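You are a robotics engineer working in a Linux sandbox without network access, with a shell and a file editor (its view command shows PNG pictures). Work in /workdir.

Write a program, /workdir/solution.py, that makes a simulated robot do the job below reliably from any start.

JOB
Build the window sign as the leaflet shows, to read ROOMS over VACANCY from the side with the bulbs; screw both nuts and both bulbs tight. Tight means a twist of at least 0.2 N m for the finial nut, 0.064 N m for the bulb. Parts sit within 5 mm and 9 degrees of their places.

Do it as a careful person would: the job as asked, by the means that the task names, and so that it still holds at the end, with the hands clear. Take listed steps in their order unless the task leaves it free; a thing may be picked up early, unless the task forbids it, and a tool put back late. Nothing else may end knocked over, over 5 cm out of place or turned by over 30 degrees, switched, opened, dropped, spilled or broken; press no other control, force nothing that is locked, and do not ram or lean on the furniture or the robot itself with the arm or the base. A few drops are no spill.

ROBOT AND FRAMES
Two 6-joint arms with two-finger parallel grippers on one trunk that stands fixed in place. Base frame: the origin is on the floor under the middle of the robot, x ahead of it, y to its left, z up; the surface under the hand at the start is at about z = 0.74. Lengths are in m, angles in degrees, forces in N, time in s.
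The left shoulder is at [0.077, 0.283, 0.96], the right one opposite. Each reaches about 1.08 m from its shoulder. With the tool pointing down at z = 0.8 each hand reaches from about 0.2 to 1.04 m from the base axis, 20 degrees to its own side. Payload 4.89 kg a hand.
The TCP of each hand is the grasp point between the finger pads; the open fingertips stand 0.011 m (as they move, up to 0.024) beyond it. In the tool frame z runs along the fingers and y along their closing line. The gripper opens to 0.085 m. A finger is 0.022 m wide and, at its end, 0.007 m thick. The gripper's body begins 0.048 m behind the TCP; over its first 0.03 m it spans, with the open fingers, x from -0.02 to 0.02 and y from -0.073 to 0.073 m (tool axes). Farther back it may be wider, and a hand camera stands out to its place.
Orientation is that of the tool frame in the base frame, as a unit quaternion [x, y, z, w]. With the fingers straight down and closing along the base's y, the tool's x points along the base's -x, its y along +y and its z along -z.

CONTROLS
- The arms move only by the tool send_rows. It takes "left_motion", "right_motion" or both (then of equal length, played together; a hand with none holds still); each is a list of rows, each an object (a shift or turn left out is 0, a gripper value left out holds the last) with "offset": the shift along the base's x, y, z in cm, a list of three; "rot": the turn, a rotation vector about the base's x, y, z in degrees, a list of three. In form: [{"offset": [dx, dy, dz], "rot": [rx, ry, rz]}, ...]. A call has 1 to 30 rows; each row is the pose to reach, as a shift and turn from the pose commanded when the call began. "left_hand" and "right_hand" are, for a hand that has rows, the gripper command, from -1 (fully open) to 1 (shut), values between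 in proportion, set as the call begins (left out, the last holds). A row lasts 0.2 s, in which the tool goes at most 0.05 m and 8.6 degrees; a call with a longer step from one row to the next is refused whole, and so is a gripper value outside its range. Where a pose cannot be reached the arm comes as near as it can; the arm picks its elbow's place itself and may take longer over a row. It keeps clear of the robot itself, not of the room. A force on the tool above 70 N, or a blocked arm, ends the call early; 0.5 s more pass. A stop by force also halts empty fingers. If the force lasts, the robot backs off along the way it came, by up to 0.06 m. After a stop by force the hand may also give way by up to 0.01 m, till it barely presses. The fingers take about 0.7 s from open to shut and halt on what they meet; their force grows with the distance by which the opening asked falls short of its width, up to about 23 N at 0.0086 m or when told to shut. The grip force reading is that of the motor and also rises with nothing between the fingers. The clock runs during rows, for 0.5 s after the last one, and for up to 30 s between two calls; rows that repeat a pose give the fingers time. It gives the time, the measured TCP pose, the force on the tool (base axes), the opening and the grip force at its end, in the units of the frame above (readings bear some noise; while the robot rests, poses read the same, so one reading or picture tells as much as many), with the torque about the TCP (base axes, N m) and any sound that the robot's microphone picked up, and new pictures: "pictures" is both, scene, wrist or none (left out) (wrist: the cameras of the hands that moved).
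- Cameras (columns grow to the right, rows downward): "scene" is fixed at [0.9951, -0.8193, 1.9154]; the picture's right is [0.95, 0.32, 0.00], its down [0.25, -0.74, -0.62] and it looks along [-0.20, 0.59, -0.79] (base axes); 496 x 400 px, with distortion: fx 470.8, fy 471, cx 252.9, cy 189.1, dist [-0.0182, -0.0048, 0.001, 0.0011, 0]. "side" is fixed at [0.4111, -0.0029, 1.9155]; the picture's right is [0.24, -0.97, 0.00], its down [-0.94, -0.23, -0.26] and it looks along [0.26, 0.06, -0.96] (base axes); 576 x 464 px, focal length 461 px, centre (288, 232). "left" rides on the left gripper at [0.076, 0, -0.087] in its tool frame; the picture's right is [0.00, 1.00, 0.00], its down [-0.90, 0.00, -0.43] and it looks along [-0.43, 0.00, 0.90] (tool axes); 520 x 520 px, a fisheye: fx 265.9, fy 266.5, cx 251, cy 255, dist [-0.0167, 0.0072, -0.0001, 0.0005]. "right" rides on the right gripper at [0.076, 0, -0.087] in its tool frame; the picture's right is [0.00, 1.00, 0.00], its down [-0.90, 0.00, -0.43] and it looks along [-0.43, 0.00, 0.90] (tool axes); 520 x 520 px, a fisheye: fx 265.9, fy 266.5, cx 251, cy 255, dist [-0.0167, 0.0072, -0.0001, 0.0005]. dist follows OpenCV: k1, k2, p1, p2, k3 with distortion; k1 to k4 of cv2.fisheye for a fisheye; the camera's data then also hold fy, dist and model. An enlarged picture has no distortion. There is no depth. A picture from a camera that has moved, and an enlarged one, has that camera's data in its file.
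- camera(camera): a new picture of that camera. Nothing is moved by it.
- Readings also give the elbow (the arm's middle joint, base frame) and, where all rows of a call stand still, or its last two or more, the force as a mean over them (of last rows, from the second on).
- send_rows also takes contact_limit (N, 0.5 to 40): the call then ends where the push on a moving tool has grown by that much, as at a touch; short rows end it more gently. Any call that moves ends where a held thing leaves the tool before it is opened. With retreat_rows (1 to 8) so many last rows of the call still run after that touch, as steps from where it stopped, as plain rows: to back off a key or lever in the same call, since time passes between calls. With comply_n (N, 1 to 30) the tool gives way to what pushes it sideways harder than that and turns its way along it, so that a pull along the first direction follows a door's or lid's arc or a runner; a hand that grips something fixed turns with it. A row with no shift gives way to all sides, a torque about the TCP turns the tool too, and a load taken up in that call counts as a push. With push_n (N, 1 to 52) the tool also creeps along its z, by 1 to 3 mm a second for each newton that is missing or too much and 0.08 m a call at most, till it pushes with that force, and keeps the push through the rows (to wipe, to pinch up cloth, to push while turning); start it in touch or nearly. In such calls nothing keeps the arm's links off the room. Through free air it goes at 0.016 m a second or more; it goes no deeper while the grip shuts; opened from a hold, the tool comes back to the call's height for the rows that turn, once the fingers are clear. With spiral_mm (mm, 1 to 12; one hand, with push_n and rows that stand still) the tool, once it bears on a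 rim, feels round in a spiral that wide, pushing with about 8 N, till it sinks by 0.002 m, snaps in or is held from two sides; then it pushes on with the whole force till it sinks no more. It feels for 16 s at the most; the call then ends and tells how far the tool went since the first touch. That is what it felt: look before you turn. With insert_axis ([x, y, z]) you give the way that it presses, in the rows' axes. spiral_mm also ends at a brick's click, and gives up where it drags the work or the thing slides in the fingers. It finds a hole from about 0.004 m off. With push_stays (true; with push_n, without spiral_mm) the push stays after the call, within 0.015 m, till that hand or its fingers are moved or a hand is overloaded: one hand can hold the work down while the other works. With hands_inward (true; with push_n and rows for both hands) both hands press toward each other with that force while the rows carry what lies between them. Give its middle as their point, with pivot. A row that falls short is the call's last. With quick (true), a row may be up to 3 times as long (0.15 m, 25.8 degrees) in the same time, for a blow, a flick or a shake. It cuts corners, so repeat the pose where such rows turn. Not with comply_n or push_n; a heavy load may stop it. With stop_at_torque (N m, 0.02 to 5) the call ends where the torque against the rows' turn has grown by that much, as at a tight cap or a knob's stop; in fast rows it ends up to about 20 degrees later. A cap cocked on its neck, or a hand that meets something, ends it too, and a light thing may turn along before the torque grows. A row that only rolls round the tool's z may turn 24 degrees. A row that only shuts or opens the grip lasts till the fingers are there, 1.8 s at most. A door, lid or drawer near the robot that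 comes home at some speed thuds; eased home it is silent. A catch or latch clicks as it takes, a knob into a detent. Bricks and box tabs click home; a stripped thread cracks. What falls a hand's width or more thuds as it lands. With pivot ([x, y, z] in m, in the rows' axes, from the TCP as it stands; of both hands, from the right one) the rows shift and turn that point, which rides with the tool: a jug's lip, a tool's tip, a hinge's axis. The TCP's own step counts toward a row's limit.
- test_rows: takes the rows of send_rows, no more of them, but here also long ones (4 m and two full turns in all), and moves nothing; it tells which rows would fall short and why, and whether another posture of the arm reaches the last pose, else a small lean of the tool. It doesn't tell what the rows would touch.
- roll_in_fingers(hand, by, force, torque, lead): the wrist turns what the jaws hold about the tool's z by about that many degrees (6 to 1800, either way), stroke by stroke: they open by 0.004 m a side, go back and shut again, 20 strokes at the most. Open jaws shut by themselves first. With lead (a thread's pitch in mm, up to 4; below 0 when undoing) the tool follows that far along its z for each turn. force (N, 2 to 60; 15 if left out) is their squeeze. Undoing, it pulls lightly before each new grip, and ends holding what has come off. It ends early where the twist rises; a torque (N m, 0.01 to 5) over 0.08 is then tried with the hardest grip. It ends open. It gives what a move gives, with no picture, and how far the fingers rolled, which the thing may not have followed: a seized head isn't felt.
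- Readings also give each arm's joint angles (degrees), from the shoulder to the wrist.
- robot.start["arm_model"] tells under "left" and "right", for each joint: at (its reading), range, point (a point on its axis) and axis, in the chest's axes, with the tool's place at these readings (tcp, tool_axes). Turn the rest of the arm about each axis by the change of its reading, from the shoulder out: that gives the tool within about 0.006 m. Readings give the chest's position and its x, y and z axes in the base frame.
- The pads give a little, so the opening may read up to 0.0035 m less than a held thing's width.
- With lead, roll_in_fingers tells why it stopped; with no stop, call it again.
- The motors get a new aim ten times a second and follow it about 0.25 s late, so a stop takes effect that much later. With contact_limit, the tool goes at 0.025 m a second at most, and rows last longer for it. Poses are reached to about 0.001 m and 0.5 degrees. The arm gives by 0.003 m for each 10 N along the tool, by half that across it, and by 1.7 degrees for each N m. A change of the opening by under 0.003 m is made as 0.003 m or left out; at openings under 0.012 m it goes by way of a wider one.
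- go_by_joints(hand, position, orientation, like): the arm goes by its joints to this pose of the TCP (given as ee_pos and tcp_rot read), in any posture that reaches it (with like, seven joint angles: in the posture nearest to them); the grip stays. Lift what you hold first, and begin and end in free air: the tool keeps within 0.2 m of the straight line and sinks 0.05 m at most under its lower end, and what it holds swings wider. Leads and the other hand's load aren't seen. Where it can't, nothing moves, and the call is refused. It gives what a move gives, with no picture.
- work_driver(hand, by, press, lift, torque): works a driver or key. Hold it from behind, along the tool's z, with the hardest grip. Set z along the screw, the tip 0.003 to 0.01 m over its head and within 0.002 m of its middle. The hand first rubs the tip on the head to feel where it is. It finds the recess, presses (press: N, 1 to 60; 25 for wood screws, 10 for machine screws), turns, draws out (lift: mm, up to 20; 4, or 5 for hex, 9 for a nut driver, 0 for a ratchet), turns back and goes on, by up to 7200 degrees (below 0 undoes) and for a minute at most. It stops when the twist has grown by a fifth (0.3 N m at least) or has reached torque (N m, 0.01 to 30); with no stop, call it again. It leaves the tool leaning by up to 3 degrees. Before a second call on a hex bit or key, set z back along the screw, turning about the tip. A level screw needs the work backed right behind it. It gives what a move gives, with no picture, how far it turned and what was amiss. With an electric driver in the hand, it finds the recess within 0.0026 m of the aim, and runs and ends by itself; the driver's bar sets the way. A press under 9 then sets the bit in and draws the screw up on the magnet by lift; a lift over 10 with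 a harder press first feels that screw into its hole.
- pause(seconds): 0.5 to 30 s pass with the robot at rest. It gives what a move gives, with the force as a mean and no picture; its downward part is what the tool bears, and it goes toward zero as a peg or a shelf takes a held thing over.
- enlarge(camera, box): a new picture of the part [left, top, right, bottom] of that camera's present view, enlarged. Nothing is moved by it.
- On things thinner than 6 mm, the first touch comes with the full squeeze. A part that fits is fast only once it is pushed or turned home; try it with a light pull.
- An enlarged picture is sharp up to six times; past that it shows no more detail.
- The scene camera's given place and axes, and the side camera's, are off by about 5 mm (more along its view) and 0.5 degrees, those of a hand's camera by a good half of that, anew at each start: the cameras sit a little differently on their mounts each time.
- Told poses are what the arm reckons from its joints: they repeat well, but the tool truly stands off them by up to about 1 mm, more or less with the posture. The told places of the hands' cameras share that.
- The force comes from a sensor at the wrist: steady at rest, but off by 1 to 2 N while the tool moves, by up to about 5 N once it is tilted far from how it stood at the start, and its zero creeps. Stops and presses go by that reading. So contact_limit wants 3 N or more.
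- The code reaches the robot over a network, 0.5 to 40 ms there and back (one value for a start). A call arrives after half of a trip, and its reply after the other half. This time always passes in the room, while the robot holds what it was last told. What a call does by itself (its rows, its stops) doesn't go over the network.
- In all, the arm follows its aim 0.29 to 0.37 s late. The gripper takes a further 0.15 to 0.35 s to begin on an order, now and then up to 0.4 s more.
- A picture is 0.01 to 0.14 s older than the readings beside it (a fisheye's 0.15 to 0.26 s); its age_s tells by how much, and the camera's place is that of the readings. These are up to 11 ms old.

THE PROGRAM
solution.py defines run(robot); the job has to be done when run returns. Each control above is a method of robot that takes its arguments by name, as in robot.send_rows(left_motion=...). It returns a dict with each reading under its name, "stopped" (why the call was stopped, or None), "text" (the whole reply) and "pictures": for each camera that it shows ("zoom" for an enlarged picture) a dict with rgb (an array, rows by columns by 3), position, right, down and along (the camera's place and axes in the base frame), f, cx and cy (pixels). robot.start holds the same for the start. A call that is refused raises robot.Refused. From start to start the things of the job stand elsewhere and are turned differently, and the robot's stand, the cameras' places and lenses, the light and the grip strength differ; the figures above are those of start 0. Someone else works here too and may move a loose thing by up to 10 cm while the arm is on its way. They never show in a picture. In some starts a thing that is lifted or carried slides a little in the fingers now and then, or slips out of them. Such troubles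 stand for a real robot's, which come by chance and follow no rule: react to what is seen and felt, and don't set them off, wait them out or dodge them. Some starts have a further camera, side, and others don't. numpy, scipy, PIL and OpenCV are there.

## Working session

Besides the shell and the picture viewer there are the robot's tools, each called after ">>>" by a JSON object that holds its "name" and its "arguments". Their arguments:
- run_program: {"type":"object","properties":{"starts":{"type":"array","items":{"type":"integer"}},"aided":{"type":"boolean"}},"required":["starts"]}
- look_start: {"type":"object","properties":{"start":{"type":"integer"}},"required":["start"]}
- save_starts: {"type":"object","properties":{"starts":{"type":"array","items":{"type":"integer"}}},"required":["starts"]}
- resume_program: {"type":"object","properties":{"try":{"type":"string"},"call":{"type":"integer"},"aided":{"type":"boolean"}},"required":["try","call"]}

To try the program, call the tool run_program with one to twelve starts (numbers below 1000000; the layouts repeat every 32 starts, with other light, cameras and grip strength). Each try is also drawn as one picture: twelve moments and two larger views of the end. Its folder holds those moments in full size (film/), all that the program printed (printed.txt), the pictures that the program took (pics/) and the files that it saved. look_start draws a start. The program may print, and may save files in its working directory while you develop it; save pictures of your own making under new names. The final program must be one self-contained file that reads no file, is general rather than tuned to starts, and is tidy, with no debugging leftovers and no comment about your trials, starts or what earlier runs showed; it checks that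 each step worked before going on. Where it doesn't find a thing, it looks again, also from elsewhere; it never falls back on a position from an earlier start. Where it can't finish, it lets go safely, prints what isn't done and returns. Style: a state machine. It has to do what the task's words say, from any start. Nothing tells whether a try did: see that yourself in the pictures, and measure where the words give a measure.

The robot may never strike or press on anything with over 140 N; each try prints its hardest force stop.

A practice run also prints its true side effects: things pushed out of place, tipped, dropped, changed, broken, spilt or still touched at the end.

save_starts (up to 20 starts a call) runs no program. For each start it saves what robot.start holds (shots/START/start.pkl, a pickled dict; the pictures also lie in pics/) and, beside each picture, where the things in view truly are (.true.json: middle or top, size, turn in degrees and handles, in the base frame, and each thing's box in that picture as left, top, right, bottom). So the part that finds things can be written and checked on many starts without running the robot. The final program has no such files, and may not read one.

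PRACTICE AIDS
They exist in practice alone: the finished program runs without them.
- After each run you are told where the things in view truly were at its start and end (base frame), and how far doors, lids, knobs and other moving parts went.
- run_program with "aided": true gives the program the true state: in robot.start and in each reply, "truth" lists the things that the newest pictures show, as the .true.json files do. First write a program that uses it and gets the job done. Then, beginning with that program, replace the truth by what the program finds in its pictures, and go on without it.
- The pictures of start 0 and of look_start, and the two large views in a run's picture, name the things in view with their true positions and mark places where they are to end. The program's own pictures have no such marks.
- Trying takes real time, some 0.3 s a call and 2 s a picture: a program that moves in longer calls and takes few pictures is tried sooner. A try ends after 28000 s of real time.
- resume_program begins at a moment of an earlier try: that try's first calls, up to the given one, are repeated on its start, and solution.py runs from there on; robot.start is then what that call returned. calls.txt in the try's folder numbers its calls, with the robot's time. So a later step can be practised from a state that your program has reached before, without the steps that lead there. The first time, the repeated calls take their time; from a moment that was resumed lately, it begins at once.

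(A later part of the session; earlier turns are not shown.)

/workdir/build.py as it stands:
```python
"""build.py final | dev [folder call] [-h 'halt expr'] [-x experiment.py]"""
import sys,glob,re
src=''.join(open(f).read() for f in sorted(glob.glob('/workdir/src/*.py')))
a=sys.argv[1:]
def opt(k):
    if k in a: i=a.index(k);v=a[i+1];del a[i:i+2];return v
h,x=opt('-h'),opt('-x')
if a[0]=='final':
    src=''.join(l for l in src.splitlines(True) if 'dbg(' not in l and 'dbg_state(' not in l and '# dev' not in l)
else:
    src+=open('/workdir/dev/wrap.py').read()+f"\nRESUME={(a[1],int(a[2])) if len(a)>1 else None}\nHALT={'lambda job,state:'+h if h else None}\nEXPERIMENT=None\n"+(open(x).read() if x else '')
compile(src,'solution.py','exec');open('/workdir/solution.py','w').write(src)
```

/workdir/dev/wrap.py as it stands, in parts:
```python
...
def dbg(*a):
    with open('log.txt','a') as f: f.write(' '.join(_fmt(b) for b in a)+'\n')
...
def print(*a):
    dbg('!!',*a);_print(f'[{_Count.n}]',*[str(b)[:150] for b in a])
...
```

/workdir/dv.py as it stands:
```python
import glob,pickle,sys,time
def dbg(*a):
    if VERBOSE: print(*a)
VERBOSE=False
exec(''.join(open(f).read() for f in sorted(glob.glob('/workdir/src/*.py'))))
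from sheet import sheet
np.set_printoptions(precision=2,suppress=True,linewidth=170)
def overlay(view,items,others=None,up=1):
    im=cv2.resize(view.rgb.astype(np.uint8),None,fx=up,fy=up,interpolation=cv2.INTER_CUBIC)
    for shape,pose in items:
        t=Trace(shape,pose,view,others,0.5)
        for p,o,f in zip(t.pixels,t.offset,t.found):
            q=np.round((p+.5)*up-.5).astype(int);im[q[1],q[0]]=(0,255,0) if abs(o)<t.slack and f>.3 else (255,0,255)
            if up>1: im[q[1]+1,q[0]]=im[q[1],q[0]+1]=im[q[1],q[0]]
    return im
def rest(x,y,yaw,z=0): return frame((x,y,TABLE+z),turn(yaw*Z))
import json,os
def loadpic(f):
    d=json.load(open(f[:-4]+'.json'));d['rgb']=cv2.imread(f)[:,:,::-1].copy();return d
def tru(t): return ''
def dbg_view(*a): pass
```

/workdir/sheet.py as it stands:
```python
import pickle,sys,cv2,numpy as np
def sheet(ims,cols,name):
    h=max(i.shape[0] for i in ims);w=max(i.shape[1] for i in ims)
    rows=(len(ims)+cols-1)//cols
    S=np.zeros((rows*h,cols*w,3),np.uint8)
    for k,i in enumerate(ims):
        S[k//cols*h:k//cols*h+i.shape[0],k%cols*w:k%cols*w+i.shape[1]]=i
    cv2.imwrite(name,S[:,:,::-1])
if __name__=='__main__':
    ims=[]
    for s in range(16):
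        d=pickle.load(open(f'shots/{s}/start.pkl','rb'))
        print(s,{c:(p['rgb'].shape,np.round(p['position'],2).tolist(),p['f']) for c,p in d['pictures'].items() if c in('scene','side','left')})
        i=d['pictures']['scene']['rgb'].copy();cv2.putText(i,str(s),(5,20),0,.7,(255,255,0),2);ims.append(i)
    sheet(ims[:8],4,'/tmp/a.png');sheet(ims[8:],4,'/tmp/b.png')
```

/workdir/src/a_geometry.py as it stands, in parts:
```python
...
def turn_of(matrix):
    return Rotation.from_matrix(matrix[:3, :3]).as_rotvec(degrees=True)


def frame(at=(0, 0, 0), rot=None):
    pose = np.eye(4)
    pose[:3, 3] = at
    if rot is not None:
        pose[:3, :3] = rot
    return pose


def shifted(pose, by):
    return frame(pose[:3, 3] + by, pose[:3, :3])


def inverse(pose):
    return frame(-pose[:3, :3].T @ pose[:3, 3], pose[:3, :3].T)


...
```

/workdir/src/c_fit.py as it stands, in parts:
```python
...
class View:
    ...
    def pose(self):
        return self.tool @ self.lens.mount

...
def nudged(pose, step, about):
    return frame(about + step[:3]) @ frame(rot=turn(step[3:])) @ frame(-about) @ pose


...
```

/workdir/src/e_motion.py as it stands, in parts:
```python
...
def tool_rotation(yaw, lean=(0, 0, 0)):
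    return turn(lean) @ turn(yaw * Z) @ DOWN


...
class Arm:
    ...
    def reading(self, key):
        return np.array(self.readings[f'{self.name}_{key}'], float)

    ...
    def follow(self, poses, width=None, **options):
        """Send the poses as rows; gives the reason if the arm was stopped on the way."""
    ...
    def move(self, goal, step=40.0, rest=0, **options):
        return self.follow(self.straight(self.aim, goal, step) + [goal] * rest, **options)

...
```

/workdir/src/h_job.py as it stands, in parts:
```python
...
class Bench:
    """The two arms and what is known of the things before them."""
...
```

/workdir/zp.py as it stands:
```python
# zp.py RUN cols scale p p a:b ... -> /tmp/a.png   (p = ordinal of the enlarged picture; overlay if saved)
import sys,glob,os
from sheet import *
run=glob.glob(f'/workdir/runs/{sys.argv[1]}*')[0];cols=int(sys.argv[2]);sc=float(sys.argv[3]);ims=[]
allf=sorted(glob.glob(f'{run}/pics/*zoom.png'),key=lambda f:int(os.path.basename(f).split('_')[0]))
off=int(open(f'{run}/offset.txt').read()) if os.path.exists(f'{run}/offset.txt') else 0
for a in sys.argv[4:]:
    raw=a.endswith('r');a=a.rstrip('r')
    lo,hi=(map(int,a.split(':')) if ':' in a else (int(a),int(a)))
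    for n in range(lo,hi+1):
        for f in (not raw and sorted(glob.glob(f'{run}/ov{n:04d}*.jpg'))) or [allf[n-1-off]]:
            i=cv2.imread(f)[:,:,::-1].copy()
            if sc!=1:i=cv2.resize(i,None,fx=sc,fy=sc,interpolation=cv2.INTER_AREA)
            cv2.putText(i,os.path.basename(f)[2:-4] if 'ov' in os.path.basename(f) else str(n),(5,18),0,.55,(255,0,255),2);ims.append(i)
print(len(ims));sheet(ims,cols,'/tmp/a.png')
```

```bash
cd /workdir && grep -v TRUE runs/019_start34/log.txt | sed -n '/insert rail/,/does not go/p' | cut -c1-130 | head -44; echo; grep -v TRUE runs/019_start35/log.txt | sed -n '/insert rail/,/does not sit/p' | cut -c1-130 | head -24; tail -12 runs/019_start36/calls.txt | cut -c1-300; ls runs/019_start36
```

```text
@446 p132 t1017 r435 insert rail 
  regard [0.02 0.03 0.14] [0 0.09 -0.01] 0.99 0.99 32.00
  sight foot [8.06 -0.03 0] 0.07 0.86
  regard [-0.01 -0.01 -0.02] [0 0.07 0.02] 0.97 0.97 32.00
  sight foot [-0.02 -0 -0] 0.01 0.56
  peck (0,0) [0.56 1.17 -36.41]
  lowered 31.12 [-0.89 -0.15] [-0.06 0.17 -0.21] [-0.2 0.3 1.6] the force on the tool changed by as much
  regard [0.01 0.02 -0.05] [0 0.12 0.04] 0.98 0.98 32.00
  sight foot [-9.1 5.64 -0.24] -0.01 0.87
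  peck (0,0) [-9.45 5.78 -37.03]
  lowered 31.96 [0.13 0.62] [-0.08 -0.23 -0.08] [0.2 -0.1 2.7] the force on the tool changed by as much
  regard [-0.01 0.02 -0.04] [-0.01 0.16 0.02] 0.97 0.97 32.00
  sight foot [-0.2 0.02 -0.16] -0.03 0.88
  peck (0.90,0) [-0.37 -0.38 -36.5]
  lowered 31.63 [-0.23 -0.18] [0.04 -0.23 -0.11] [0.4 -0.1 1.6] the force on the tool changed by as much
  regard [0 0 0.04] [-0.01 0.08 0.01] 0.97 0.97 32.00
  sight foot [-0.21 0.01 -0] -0.02 0.87
  peck (-0.90,0) [-0.54 1.29 -36.48]
  lowered 31.91 [0.76 -0.33] [0.13 0.32 -0.11] [-0.1 -0.2 1.3] the force on the tool changed by as much
  regard [-0.01 -0 0.01] [-0 0.07 0.01] 0.97 0.97 32.00
  sight foot [0.12 -0 0.01] -0.00 0.86
  peck (0,0.90) [1.32 0.29 -36.47]
  lowered 31.76 [-0.4 0.03] [0.04 -0.01 0.23] [-0.4 0.3 2.1] the force on the tool changed by as much
  regard [-0 0.02 0] [0 0.12 0.01] 0.97 0.97 32.00
  sight foot [0.13 -0 0.01] -0.01 0.85
  peck (0,-0.90) [-0.92 0.38 -36.59]
  lowered 31.76 [-0.28 0.42] [0.11 -0.02 -0.11] [0.1 0 1.9] the force on the tool changed by as much
  regard [0.01 -0.01 0.01] [-0 0.08 0.02] 0.97 0.97 32.00
  sight foot [-0.16 0.01 0] -0.00 0.86
  peck (1.80,0) [-0.73 -1.03 -36.14]
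  lowered 31.29 [0.02 -0.01] [0.15 -0.1 0.38] [0.2 0.5 2.4] the force on the tool changed by as much
  regard [-0 0.01 0.03] [0 0.09 0] 0.98 0.98 32.00
  sight foot [-0.08 0.01 0] -0.01 0.86
  peck (-1.80,0) [0.24 2.95 -36.74]
  lowered 31.89 [0.3 -0.11] [-0.18 -0.02 -0.12] [0.1 -0.6 2.9] the force on the tool changed by as much
  regard [-0.02 0 -0.07] [-0 0.24 0.01] 0.98 0.98 32.00
  sight foot [-0.08 0.01 0] -0.01 0.88
  peck (0.90,0.90) [1.14 -0.21 -36.81]
  lowered 31.92 [0.48 0.31] [-0.09 -0.02 -0.12] [0.2 -0.7 2] the force on the tool changed by as much
  regard [-0.01 -0.02 -0.01] [-0.01 0.12 0.01] 0.98 0.98 32.00
  sight foot [-0.13 0.01 0] -0.00 0.88
  peck (-0.90,-0.90) [0.36 1.77 -36.53]
  lowered 31.62 [-0.15 0.14] [0.07 0.05 -0.12] [-0.3 -0.4 2.1] the force on the tool changed by as much
!! insert: the rail does not go into its seat

@525 p145 t1163 r494 insert rail 
  regard [-0.12 0.02 0.16] [0 0.21 -0.02] 0.97 0.97 32.00
  sight foot [-0.53 0.04 0.02] 0.01 0.86
  regard [0 0.01 0.06] [-0.01 -0.06 0.01] 0.97 0.97 32.00
  sight foot [0.03 0 -0.01] 0.01 0.92
  peck (0,0) [1.22 0.83 -37.85]
  lowered 19.39 [-1.03 -0.53] [-0.08 -0.15 -0.02] [0.2 0.2 2.6] : the force on the tool changed by as mu
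  lowered 10.99 [0.33 0.13] [0.81 -0.26 -0.02] [-0.5 -0.6 2.2]  the force on the tool changed by as muc
  lowered 3.89 [-0.27 0.65] [-1.36 0.23 -0.02] [-0.2 0 2.9]  the force on the tool changed by as muc
  lowered 4.19 [0.07 -0.15] [-0.65 -0.2 -0.02] [-0.3 0.2 2.2]  the force on the tool changed by as muc
  lowered 3.89 [0.13 0.21] [-0.49 -0.21 -0.02] [-0.3 0.2 2.5]  the force on the tool changed by as muc
  lowered 3.89 [0.29 0.17] [-0.41 -0.3 -0.02] [-0.4 0.3 2]  the force on the tool changed by as muc
  regard [-0.04 0.03 -0.47] [-0.01 0.51 -0.05] 0.97 0.97 32.00
  heights 3.54 7.88
@546 p148 t1192 r510 inspect rail 
  gauge rail [-0.62 1.18 4.71] [-0.38 -1.35 -0.05] 0.97
!! inspect: the rail does not sit
@571 p158 t1236 r530 insert rail 
  regard [-0.13 -0.02 -0.01] [0.01 0.13 0] 0.96 0.96 32.00
  sight foot [-0.14 0.01 0] 0.01 0.86
  regard [0.04 0.02 -0.01] [-0.01 -0.12 -0] 0.97 0.97 32.00
  sight foot [0.1 -0.01 -0.02] 0.01 0.92
  peck (0,0) [-0.25 0.77 -37.59]
  lowered 19.11 [0.33 -0.22] [-0.2 0.17 -0.01] [0.3 0.1 2.6] : the force on the tool changed by as mu
376 902.4 s send_rows
377 903.7 s send_rows
378 903.7 s enlarge
379 907.6 s send_rows
380 907.6 s enlarge
381 912.6 s send_rows
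382 914.5 s send_rows
383 915.5 s send_rows
384 916.5 s send_rows
385 917.5 s send_rows
386 918.5 s send_rows
387 919.6 s send_rows
calls.txt
film
film.png
log.txt
ov0024refit.jpg
ov0025refit.jpg
ov0026regard.jpg
ov0027regard.jpg
ov0027sight.jpg
ov0028regard.jpg
ov0028sight.jpg
ov0029regard.jpg
ov0031gauge.jpg
ov0032sight.jpg
ov0034gauge.jpg
ov0034sight.jpg
ov0036refit.jpg
ov0037refit.jpg
ov0038regard.jpg
ov0039regard.jpg
ov0039sight.jpg
ov0040regard.jpg
ov0040sight.jpg
ov0041regard.jpg
ov0043gauge.jpg
ov0044sight.jpg
ov0046gauge.jpg
ov0046sight.jpg
ov0048refit.jpg
ov0049refit.jpg
ov0050regard.jpg
ov0051regard.jpg
ov0051sight.jpg
ov0052regard.jpg
ov0052sight.jpg
ov0053regard.jpg
ov0055gauge.jpg
ov0057refit.jpg
ov0058refit.jpg
ov0059regard.jpg
ov0060regard.jpg
ov0060sight.jpg
ov0061regard.jpg
ov0061sight.jpg
ov0062regard.jpg
ov0064gauge.jpg
ov0066refit.jpg
ov0067refit.jpg
ov0068regard.jpg
ov0069regard.jpg
ov0069sight.jpg
ov0070regard.jpg
ov0070sight.jpg
ov0071regard.jpg
ov0073gauge.jpg
ov0075refit.jpg
ov0076refit.jpg
ov0077regard.jpg
ov0078regard.jpg
ov0078sight.jpg
ov0079regard.jpg
ov0079sight.jpg
ov0080regard.jpg
ov0082gauge.jpg
ov0084refit.jpg
ov0085refit.jpg
ov0086regard.jpg
ov0087regard.jpg
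ov0087sight.jpg
ov0088regard.jpg
ov0088sight.jpg
ov0089regard.jpg
ov0091gauge.jpg
ov0093refit.jpg
ov0094refit.jpg
ov0095regard.jpg
ov0096regard.jpg
ov0096sight.jpg
ov0097regard.jpg
ov0097sight.jpg
ov0098regard.jpg
ov0100gauge.jpg
ov0102refit.jpg
ov0103refit.jpg
ov0104regard.jpg
ov0105regard.jpg
ov0105sight.jpg
ov0106regard.jpg
ov0106sight.jpg
ov0107regard.jpg
ov0109gauge.jpg
pics
printed.txt
solution.py
start.pkl
states.pkl
```

```bash
cd /workdir && python zp.py 019_start34 3 0.82 133:135 && cp /tmp/a.png /tmp/b.png && python zp.py 019_start35 3 0.82 146r 147r 148r 149r 150r 106
```

```text
6
6
```

View /tmp/b.png

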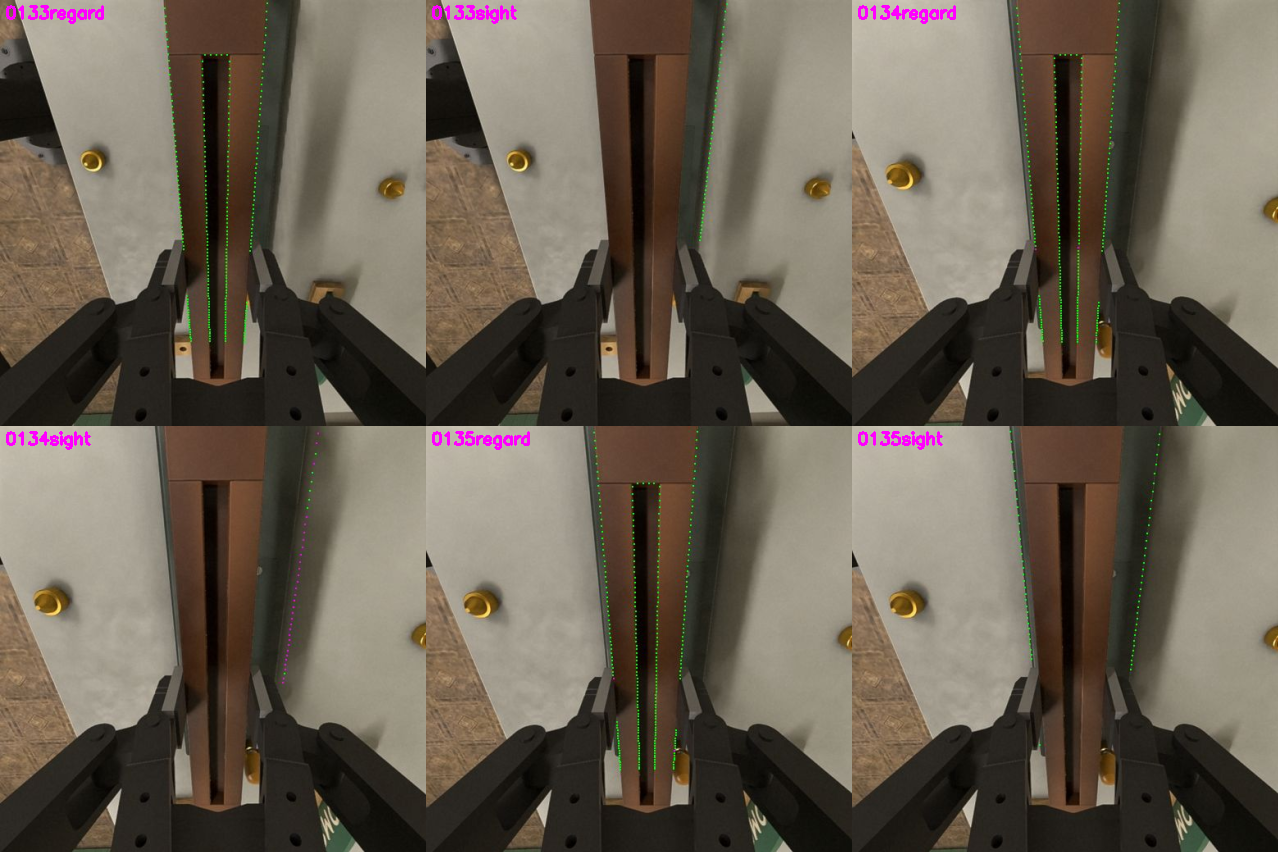

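View /tmp/a.png

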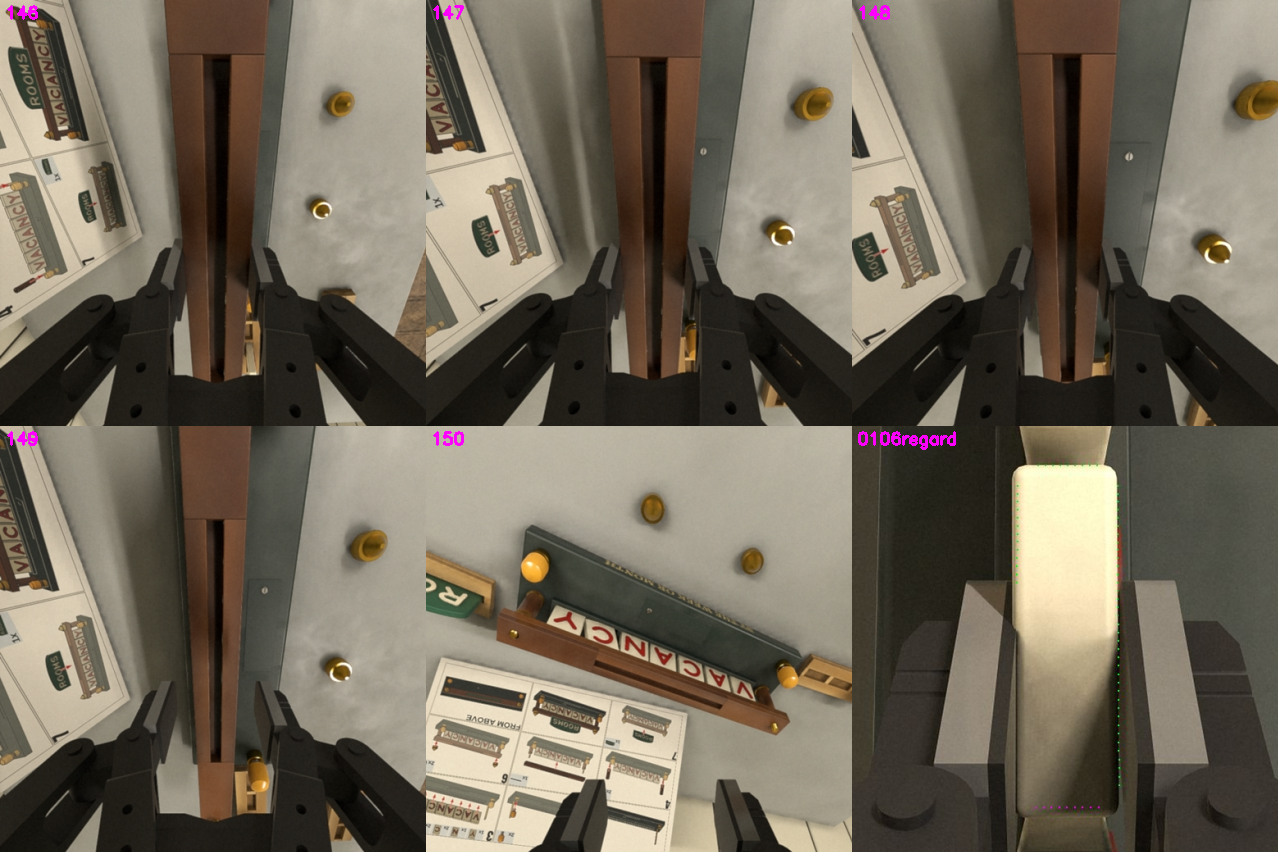

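```bash
cd /workdir && cat > /tmp/x.py <<'E'
def run(robot):
    b=Bench(robot);arm=b.arms[0]
    def show(tag):
        e=arm.pose[:3,3]-arm.aim[:3,3];dbg(tag,e,turn_of(arm.pose@inverse(arm.aim)),arm.reading('joint angles'))
    p=frame((790,10,1000),tool_rotation(-91))
    arm.move(p,rest=3);show('arr')
    for k in range(6): arm.move(shifted(arm.aim,-2*Z),rest=1);show('z-2')
    for k in range(4): arm.move(shifted(arm.aim,(0.5,0,-2)),rest=1);show('x.5 z-2')
    for k in range(4): arm.move(shifted(arm.aim,(0,0.5,-2)),rest=1);show('y.5 z-2')
    for k in range(4): arm.move(nudged(arm.aim,np.r_[0,0,-2,0,0,.15],arm.aim[:3,3]),rest=1);show('yaw.15 z-2')
    for k in range(4): arm.move(shifted(arm.aim,(0,0,-1)),rest=1);show('z-1')
    for k in range(3): arm.move(shifted(arm.aim,(0,0,-10)),step=2,rest=2,contact_limit=6);show('z-10 guarded')
    for k in range(3): arm.move(shifted(arm.aim,(0,0,10)),rest=2);show('z+10')
    for k in range(3): arm.move(shifted(arm.aim,(0,0,-10)),rest=2);show('z-10')
    for k in range(4):
        p=arm.aim;arm.follow([shifted(p,3*Z),p,p]);show('hop3')
    for k in range(4):
        p=arm.aim;arm.follow([shifted(p,3*Z),shifted(p,3*Z),p,p,p]);show('hop3 slow')
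    for k in range(2): arm.move(arm.aim,rest=5);show('rest')
E
python build.py dev -x /tmp/x.py
```

```text
(no output)
```

>>> {"name": "run_program", "arguments": {"starts": [32]}}

```text
start 32: the program ran to its end; ended at 56 s after 42 calls; force stops 0; side effects: none; picture: runs/020_start32/film.png
truly, at the start (base frame, m): sign foot middle [0.77, 0.009, 0.803], turned -91.0 degrees; letter v tile middle [0.889, 0.152, 0.772], turned -180.0 degrees; letter a tile middle [0.652, 0.193, 0.772], turned -178.0 degrees; letter c tile middle [0.547, 0.409, 0.772], turned -43.0 degrees; letter a tile middle [0.898, 0.071, 0.772], turned 47.0 degrees; letter n tile middle [0.694, 0.534, 0.772], turned 112.0 degrees; letter c tile middle [0.691, 0.332, 0.772], turned 15.0 degrees; letter y tile middle [0.893, 0.348, 0.772], turned 38.0 degrees; top rail middle [0.531, -0.043, 0.75], turned -86.0 degrees; rooms board middle [0.846, -0.365, 0.786], turned -71.0 degrees; pillar middle [0.892, 0.019, 0.773], turned -93.0 degrees; pillar middle [0.676, 0.075, 0.773], turned -4.0 degrees; finial nut middle [0.873, -0.076, 0.754], turned 146.0 degrees; bulb middle [0.637, -0.055, 0.752], turned 144.0 degrees; finial nut middle [0.929, -0.144, 0.754], turned 90.0 degrees; bulb middle [0.648, -0.243, 0.752], turned -174.0 degrees
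truly, at the end (base frame, m): sign foot middle [0.77, 0.009, 0.803], turned -91.0 degrees; letter v tile middle [0.889, 0.152, 0.772], turned -180.0 degrees; letter a tile middle [0.652, 0.193, 0.772], turned -178.0 degrees; letter c tile middle [0.547, 0.409, 0.772], turned -43.0 degrees; letter a tile middle [0.898, 0.071, 0.772], turned 47.0 degrees; letter n tile middle [0.694, 0.534, 0.772], turned 112.0 degrees; letter c tile middle [0.691, 0.332, 0.772], turned 15.0 degrees; letter y tile middle [0.893, 0.348, 0.772], turned 38.0 degrees; top rail middle [0.531, -0.043, 0.75], turned -86.0 degrees; rooms board middle [0.846, -0.365, 0.786], turned -71.0 degrees; pillar middle [0.892, 0.019, 0.773], turned -93.0 degrees; pillar middle [0.676, 0.075, 0.773], turned -4.0 degrees; finial nut middle [0.873, -0.076, 0.754], turned 146.0 degrees; bulb middle [0.637, -0.055, 0.752], turned 144.0 degrees; finial nut middle [0.929, -0.144, 0.754], turned 90.0 degrees; bulb middle [0.648, -0.243, 0.752], turned -174.0 degrees
```

```bash
cd /workdir && cat runs/020*/log.txt
```

```text
arr [-0.8 0.1 -0.4] [-0.24 0.08 0.11] [20.1 51.8 0 35.4 87.2 89.7 -70.8]
z-2 [0.3 -0.2 0.8] [-0.16 0.16 0.19] [20.1 52.1 0 35.1 87.1 89.7 -70.8]
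z-2 [0.3 -0.4 0.8] [-0.16 0.16 0.19] [20.1 52.1 0 35.4 87.5 89.7 -70.8]
z-2 [0.3 -0.6 0.7] [-0.16 0.16 0.19] [20.1 52 0 35.7 87.8 89.7 -70.8]
z-2 [0.1 -0.3 0.7] [-0.16 0.16 0.19] [20.1 52 0 36.1 88.1 89.7 -70.8]
z-2 [0.1 -0.3 0.9] [-0.16 0.16 0.19] [20.1 52 0 36.4 88.4 89.7 -70.8]
z-2 [0.1 -0.5 0.6] [-0.16 0.16 0.19] [20.1 52 0 36.7 88.7 89.7 -70.8]
x.5 z-2 [-0.2 0.4 0.6] [-0.16 0.16 0.19] [20 51.9 0 37.1 89 89.7 -70.8]
x.5 z-2 [-0.4 0.3 0.5] [-0.16 0.16 0.19] [20 51.9 0 37.4 89.3 89.7 -70.8]
x.5 z-2 [-0.1 -0.2 0.5] [-0.16 0.16 0.19] [20 52.2 0 37.3 89.4 89.7 -70.8]
x.5 z-2 [-0.6 0.1 0.5] [-0.16 0.16 0.19] [20 52.2 0 37.6 89.7 89.7 -70.8]
y.5 z-2 [-0.2 0.5 0.6] [-0.16 0.16 0.19] [19.9 52.1 0 38 90.1 89.7 -70.9]
y.5 z-2 [-0.2 0.1 0.5] [-0.16 0.16 0.19] [19.9 52.1 0 38.3 90.4 89.7 -70.9]
y.5 z-2 [0 0.3 0.3] [-0.16 0.16 0.19] [19.9 52.1 0 38.6 90.7 89.7 -71]
y.5 z-2 [0.2 -0.2 0.3] [-0.16 0.16 0.19] [19.9 52.1 0 38.9 91 89.7 -71]
yaw.15 z-2 [0.1 -0.3 0.2] [-0.16 0.16 0.04] [19.9 52.1 0 39.2 91.3 89.7 -71]
yaw.15 z-2 [0.2 -0.3 0.1] [-0.16 0.16 -0.11] [19.9 52.1 0 39.4 91.5 89.7 -71]
yaw.15 z-2 [0.1 -0.1 0.2] [-0.16 0.16 -0.26] [19.9 52.1 0 39.7 91.8 89.7 -71]
yaw.15 z-2 [0.3 -0.1 0.4] [-0.24 0.08 0.08] [19.9 52.1 0 40 92.1 89.7 -70.5]
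z-1 [0.3 -0.3 0.3] [-0.24 0.08 0.08] [19.9 52.2 0 40.1 92.3 89.7 -70.5]
z-1 [0.1 -0.3 0.1] [-0.24 0.08 0.08] [19.9 52.2 0 40.2 92.4 89.7 -70.5]
z-1 [0.1 -0.4 0.2] [-0.24 0.08 0.08] [19.9 52.2 0 40.4 92.5 89.7 -70.5]
z-1 [0.1 -0.3 -0.1] [-0.24 0.08 0.08] [19.9 52.2 0 40.5 92.7 89.7 -70.5]
z-10 guarded [-0.3 -0.4 0.4] [-0.24 0.08 0.08] [19.9 52.3 0 41.8 94 89.7 -70.5]
z-10 guarded [0 -0.2 0.9] [-0.24 0.08 0.08] [19.9 52.4 0 42.9 95.3 89.7 -70.5]
z-10 guarded [0.4 -0.3 0.3] [-0.24 0.08 0.08] [19.9 52.7 0 43.9 96.6 89.7 -70.5]
z+10 [0.1 -0.1 0.2] [-0.24 0.08 0.08] [19.9 52.5 0 42.9 95.3 89.7 -70.5]
z+10 [0.1 -0.3 -0.1] [-0.24 0.08 0.08] [19.9 52.3 0 41.8 94.1 89.7 -70.5]
z+10 [0.2 -0.2 0.4] [-0.24 0.08 0.08] [19.9 52.2 0 40.5 92.7 89.7 -70.5]
z-10 [0 -0.1 0.5] [-0.24 0.08 0.08] [19.9 52.3 0 41.8 94 89.7 -70.5]
z-10 [0 -0.2 0] [-0.24 0.08 0.08] [19.9 52.4 0 43 95.4 89.7 -70.5]
z-10 [0.2 -0.2 0.6] [-0.24 0.08 0.08] [19.9 52.6 0 44 96.6 89.7 -70.5]
hop3 [-0.1 -0.1 -0.1] [-0.24 0.08 0.08] [19.9 52.7 0 44 96.7 89.7 -70.5]
hop3 [-0.1 -0.2 -0.2] [-0.24 0.08 0.08] [19.9 52.7 0 44 96.7 89.7 -70.5]
hop3 [-0.1 -0.2 -0.2] [-0.24 0.08 0.08] [19.9 52.7 0 44 96.7 89.7 -70.5]
hop3 [0 -0.3 -0.1] [-0.24 0.08 0.08] [19.9 52.7 0 44 96.7 89.7 -70.5]
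hop3 slow [-0.1 -0.3 0.1] [-0.24 0.08 0.08] [19.9 52.7 0 44 96.7 89.7 -70.5]
hop3 slow [-0.1 -0.2 0.2] [-0.24 0.08 0.08] [19.9 52.7 0 44 96.6 89.7 -70.5]
hop3 slow [-0.1 -0.3 0.4] [-0.24 0.08 0.08] [19.9 52.7 0 44 96.6 89.7 -70.5]
hop3 slow [0.1 -0.4 0.5] [-0.24 0.08 0.08] [19.9 52.7 0 44 96.6 89.7 -70.5]
rest [0.1 -0.4 0.5] [-0.24 0.08 0.08] [19.9 52.7 0 44 96.6 89.7 -70.5]
rest [0.1 -0.4 0.5] [-0.24 0.08 0.08] [19.9 52.7 0 43.9 96.6 89.7 -70.5]
```

```bash
cd /workdir && sed -n '/@358/,/@397/p' runs/019_start35/log.txt | cut -c1-150 | head -40; grep -n "gauge" runs/019_start35/log.txt | cut -c1-100; grep TRUE runs/019_start35/log.txt | grep -E "letter [nc]|rail" | tail -32 | awk '{printf "%s|", $0} END {print ""}' | sed 's/  TRUE //g; s/letter //g'
```

```text
56:  gauge right bulb [-0.29 -0.45 8.51] [-0.15 0.13 -0] 0.96
63:  gauge right bulb [0.18 -0.32 0.62] [-0.31 -0.29 -0] 0.85
87:  gauge left bulb [0.47 -0.68 7.79] [-0.39 -0.21 0] 0.72
94:  gauge left bulb [0.15 -0.18 0.44] [0.16 -0.25 -0] 0.91
118:  gauge tile C [0.59 0.17 -0.31] [0.06 -0.09 -0.35] 0.95
142:  gauge tile A [0.23 0.27 -0.12] [-0.01 -0.17 0.05] 0.97
166:  gauge tile Y [0.55 -0.08 -0.01] [0.81 0.18 0.12] 0.90
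190:  gauge tile V [0.45 0.24 -0.16] [-0.1 -0.25 -0.11] 0.93
214:  gauge tile N [0.16 -0.15 -0.29] [-0.11 -0.22 -0] 0.95
260:  gauge tile C [0.19 -0.16 -3.48] [1.55 -0.98 0.42] 0.36
300:  gauge tile A [0.69 0.35 -0.1] [-0.23 -0.39 -0.16] 0.87
326:  gauge right pillar [-0.31 0.34 0.06] [-0.12 -0.06 -0] 0.85
355:  gauge left pillar [-1.17 0.97 0.49] [-0.04 -0.05 0] 0.86
384:  gauge rail [-0.62 1.18 4.71] [-0.38 -1.35 -0.05] 0.97
413:  gauge rail [-0.43 -0.1 11.65] [0.47 2.62 -0.02] 0.98
442:  gauge rail [-0.76 0.64 4.99] [-1.03 -1.42 0.04] 0.96
471:  gauge rail [0.11 0.38 20.85] [-0.82 -0.17 -0.2] 0.97
500:  gauge rail [-0.88 0.04 4.57] [0.26 -1.28 -0.04] 0.97
529:  gauge rail [-0.2 0.22 11.27] [0.38 2.76 0.1] 0.98
206 c tile [815 -36 889] -95.00 0|208 c tile [815 -36 815] -95.00 0|315 n tile [808 -126 888] -94.00 0|317 n tile [808 -126 814] -94.00 0|344 c tile [857 435 817] 90.00 0|367 c tile [832 91 914] -169.00 26|368 c tile [805 -173 884] -94.00 2|370 c tile [805 -173 819] -94.00 6|526 top rail [811 -81 956] 85.00 0|528 top rail [810 -81 882] 85.00 0|542 c tile [805 -168 806] -94.00 13|
```

```bash
cd /workdir && sed -n '215,302p' runs/019_start35/log.txt | grep -v TRUE | cut -c1-150 | sed -n '12,48p'; python zp.py 019_start35 3 0.82 104r 105r 106r 107 108 150r
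```

```text
  regard [-0.52 0.26 -0.52] [-0.03 0.09 0.01] 0.94 0.94 40.20
@343 p97 t867 r358 deliver tile 
@343 p97 t867 r358 set_down tile 
  regard [-0 -0.01 0.09] [-0.04 0.05 0.03] 0.94 0.94 40.20
@352 p99 t881 r364 choose tile 
@352 p99 t881 r364 examine tile 
  refit tile [857 435 772] [-0.32 -1.44 -0.4] [0 -0 0.27] 0.96 T[-0.3 -1.4 -0.4] 90/0
  read C [0 0 0] 0.51 0.31
@357 p101 t888 r367 plan tile C
  plan left tile C 47.97 pick (-89.73,[30 0.14 -0]) place [805.16 -170.24 767.49] (85.55,[-29.94 2.33 0]) [2 0 40.54]
@357 p101 t888 r367 pick tile C
  refit tile [856.68 433.56 771.6] [0.23 0.05 0.32] [0 0 -0.04] 0.96 T[-0.1 -1.4 -0.1] 90/0
  shut 13.70 [0.04 -0.66 0.56] [0.5 -1.3 -0.3] 42.40
  regard [0.84 -0.78 0.74] [-0.05 -0.22 -0.06] 0.96 0.96 13.70
@366 p103 t905 r373 deliver tile C
@366 p103 t905 r373 insert tile C
  regard [-5.41 0.5 7.28] [0.11 -3.58 0.09] 0.63 0.94 13.70
  sight foot [-0.3 0.02 -0.01] -0.01 0.67
  regard [1.11 0 0.3] [0.01 -0.24 -0.01] 0.83 0.83 13.70
  sight foot [-0.04 0.01 -0.02] 0.01 0.63
  peck (0,0) [-0.74 1.19 -14.68]
  lowered 3.33 [0.2 0.54] [0 -0.37 -0.18] [0.2 -1 1.1] the force on the tool changed by as much
  lowered 3.33 [0.56 0.74] [-0.05 0.22 -0.19] [-0.2 2 4.7] None
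  lowered 3.33 [-0.3 0.34] [0.01 -0.23 0.29] [0.4 -0.2 1.3] the force on the tool changed by as much
  lowered 3.13 [0.82 0.28] [-0.31 0.28 -0.29] [0.3 -0.3 0.5] the force on the tool changed by as much
  lowered 2.93 [-0.34 0.84] [-0.14 0.04 0.04] [-0.6 -0.4 4.4] None
  lowered 2.93 [0.28 0.82] [-0.24 0.09 -0.07] [0.1 -0.8 1.2] the force on the tool changed by as much
  regard [0.11 0.01 -0.11] [0.01 -0 -0.02] 0.83 0.83 13.70
  heights 3.51 3.74
@388 p106 t938 r391 inspect tile C
  gauge tile C [0.19 -0.16 -3.48] [1.55 -0.98 0.42] 0.36
@391 p108 t943 r393 choose tile C
@391 p108 t943 r393 examine tile 
  refit tile [962.86 67.59 772.02] [0.76 0.03 -0.24] [-0 0 1.19] 0.98 T[0.6 -1.4 -0.2] -135/0
  read A [0 0 0] 0.82 0.08
@397 p110 t955 r397 plan tile A
  plan left None 71.60 pick (134.63,[-21.35 -21.07 0]) place [857 435 740] (-60.00,[25.98 15 -0]) [0 4 27.07]
6
```

View /tmp/a.png

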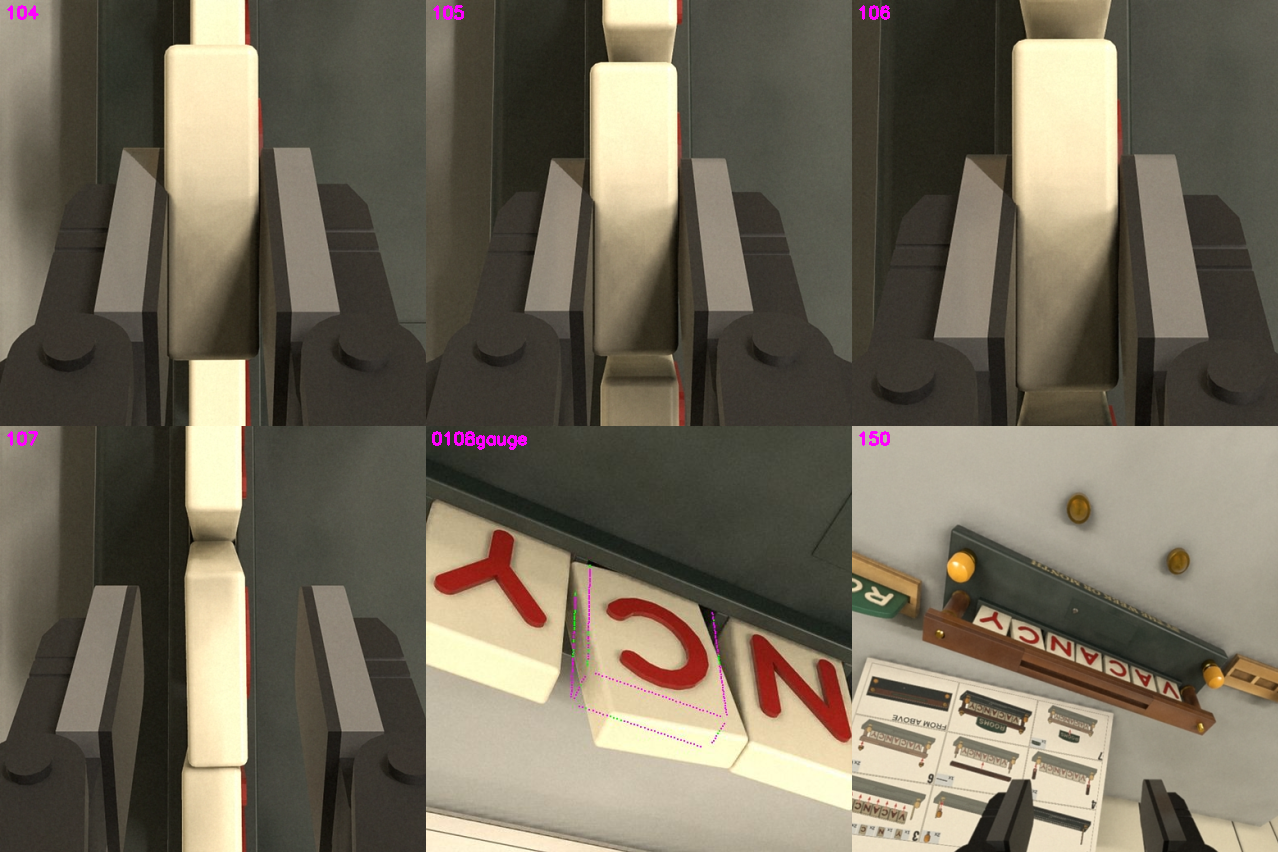

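```bash
cd /workdir && grep TRUE runs/019_start34/log.txt | grep "y tile"; grep -A14 "insert board" runs/019_start33/log.txt | grep -v TRUE | cut -c1-130; python - <<'E'
from dv import *
S=pickle.load(open('runs/019_start36/states.pkl','rb'))
for k in (380,382,383,384):
    r=S[k]['readings'];print(k,S[k]['arm'],r['stopped'])
    for h in('left','right'): print('  ',h,r[h+'_ee_pos'],r[h+'_tcp_rot'],r[h+'_joint angles'],r[h+'_elbow'])
print(S[382]['readings']['text'][:900])
E
```

```text
  TRUE 311 letter y tile [645 53 878] 88.00 6
  TRUE 313 letter y tile [645 54 813] 88.00 0
@693 p178 t1819 r805 insert board 
  regard [0.28 0.03 0.48] [0.01 -0.17 -0.01] 0.95 0.95 8.10
  sight rail [-0.58 -0.01 0.08] 0.10 0.98
  regard [-0.11 -0.05 -0.12] [-0.02 0.12 -0.02] 0.95 0.95 8.10
  sight rail [-0.16 -0 0.1] -0.04 0.96
  peck (0,0) [-0.67 -0.82 -16.25]
  lowered 0.88 [-0.04 0.83] [0.27 -0.13 -0.14] [-0.4 0 1.5] None
  regard [-0.04 -0.06 -0.23] [-0.02 0.17 0.05] 0.95 0.95 8.10
  heights 1.04 1.58
@705 p181 t1836 r813 inspect board 
  gauge board [-0.5 -0.38 1.03] [0.4 0.23 0.12] 0.98
@708 p183 t1840 r816 choose board 
@708 p183 t1840 r816 check_sign board 
380 0 None
   left [0.7387, 0.0375, 0.9653] [-0.17, 0.966, 0.035, 0.191] [24.3, 36.0, 0.0, 75.5, 127.8, 105.5, 42.1] [0.2851, 0.311, 1.3038]
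   right [0.4, -0.5602, 1.0998] [-0.001, 1.0, -0.001, 0.0] [-43.8, -20.6, 0.0, 113.0, 92.4, 90.0, -43.9] [-0.043, -0.3121, 1.3581]
382 0 None
   left [0.3722, -0.3858, 1.0314] [0.941, 0.128, 0.31, 0.035] [68.9, 50.4, 0.0, 43.8, 108.3, 123.9, -99.9] [0.171, 0.1122, 1.2312]
   right [0.3999, -0.5603, 1.0998] [-0.001, 1.0, -0.001, 0.0] [-43.8, -20.6, 0.0, 113.0, 92.4, 90.0, -43.9] [-0.043, -0.3121, 1.3581]
383 0 None
   left [0.3724, -0.3857, 1.0317] [0.941, 0.128, 0.31, 0.036] [68.9, 50.3, 0.0, 43.9, 108.5, 123.9, -99.9] [0.171, 0.1122, 1.2312]
   right [0.4, -0.5603, 1.0998] [-0.001, 1.0, -0.001, 0.0] [-43.8, -20.6, 0.0, 113.0, 92.4, 90.0, -43.9] [-0.0429, -0.3111, 1.358]
384 0 None
   left [0.3724, -0.3857, 1.0317] [0.941, 0.128, 0.31, 0.036] [68.9, 50.3, 0.0, 43.9, 108.4, 123.9, -99.9] [0.171, 0.1122, 1.2312]
   right [0.4, -0.5603, 1.0998] [-0.001, 1.0, 0.0, 0.0] [-43.8, -20.6, 0.0, 113.0, 92.4, 90.0, -43.9] [-0.0429, -0.3111, 1.358]
time_s: 914.5
left_ee_pos: [0.3722, -0.3858, 1.0314]
left_tcp_rot: [0.941, 0.128, 0.31, 0.035]
left_force: [0.5, 0.4, -0.5]
left_moment: [-0.03, 0.01, 0.01]
left_gripper_width: 0.0256
left_grasp_force: 0.0
left_joint angles: [68.9, 50.4, 0.0, 43.8, 108.3, 123.9, -99.9]
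left_elbow: [0.171, 0.1122, 1.2312]
left hand out of reach, approached as far as the arm can: row 6 (row 6: the arm would meet the other arm; short by 0.004 m and 1.0 degrees)
right_ee_pos: [0.3999, -0.5603, 1.0998]
right_tcp_rot: [-0.001, 1.0, -0.001, 0.0]
right_force: [-0.2, 0.0, -0.2]
right_moment: [0.0, -0.04, -0.01]
right_gripper_width: 0.0256
right_grasp_force: 0.0
right_joint angles: [-43.8, -20.6, 0.0, 113.0, 92.4, 90.0, -43.9]
right_elbow: [-0.043, -0.3121, 1.3581]
left joints allow a turn about the tool's z of: [70.0, -270.0]
chest position: [-0.0001, 0.0001, 0.9601]
chest axes: [[1.0, 0.0, 0.0], [0.0, 1.0, 0.0],
```

```bash
cd /workdir && python -c "
import cv2
i=cv2.imread('runs/019_start36/film.png');cv2.imwrite('/tmp/a.png',i[600:,:640])"
```

```text
(no output)
```

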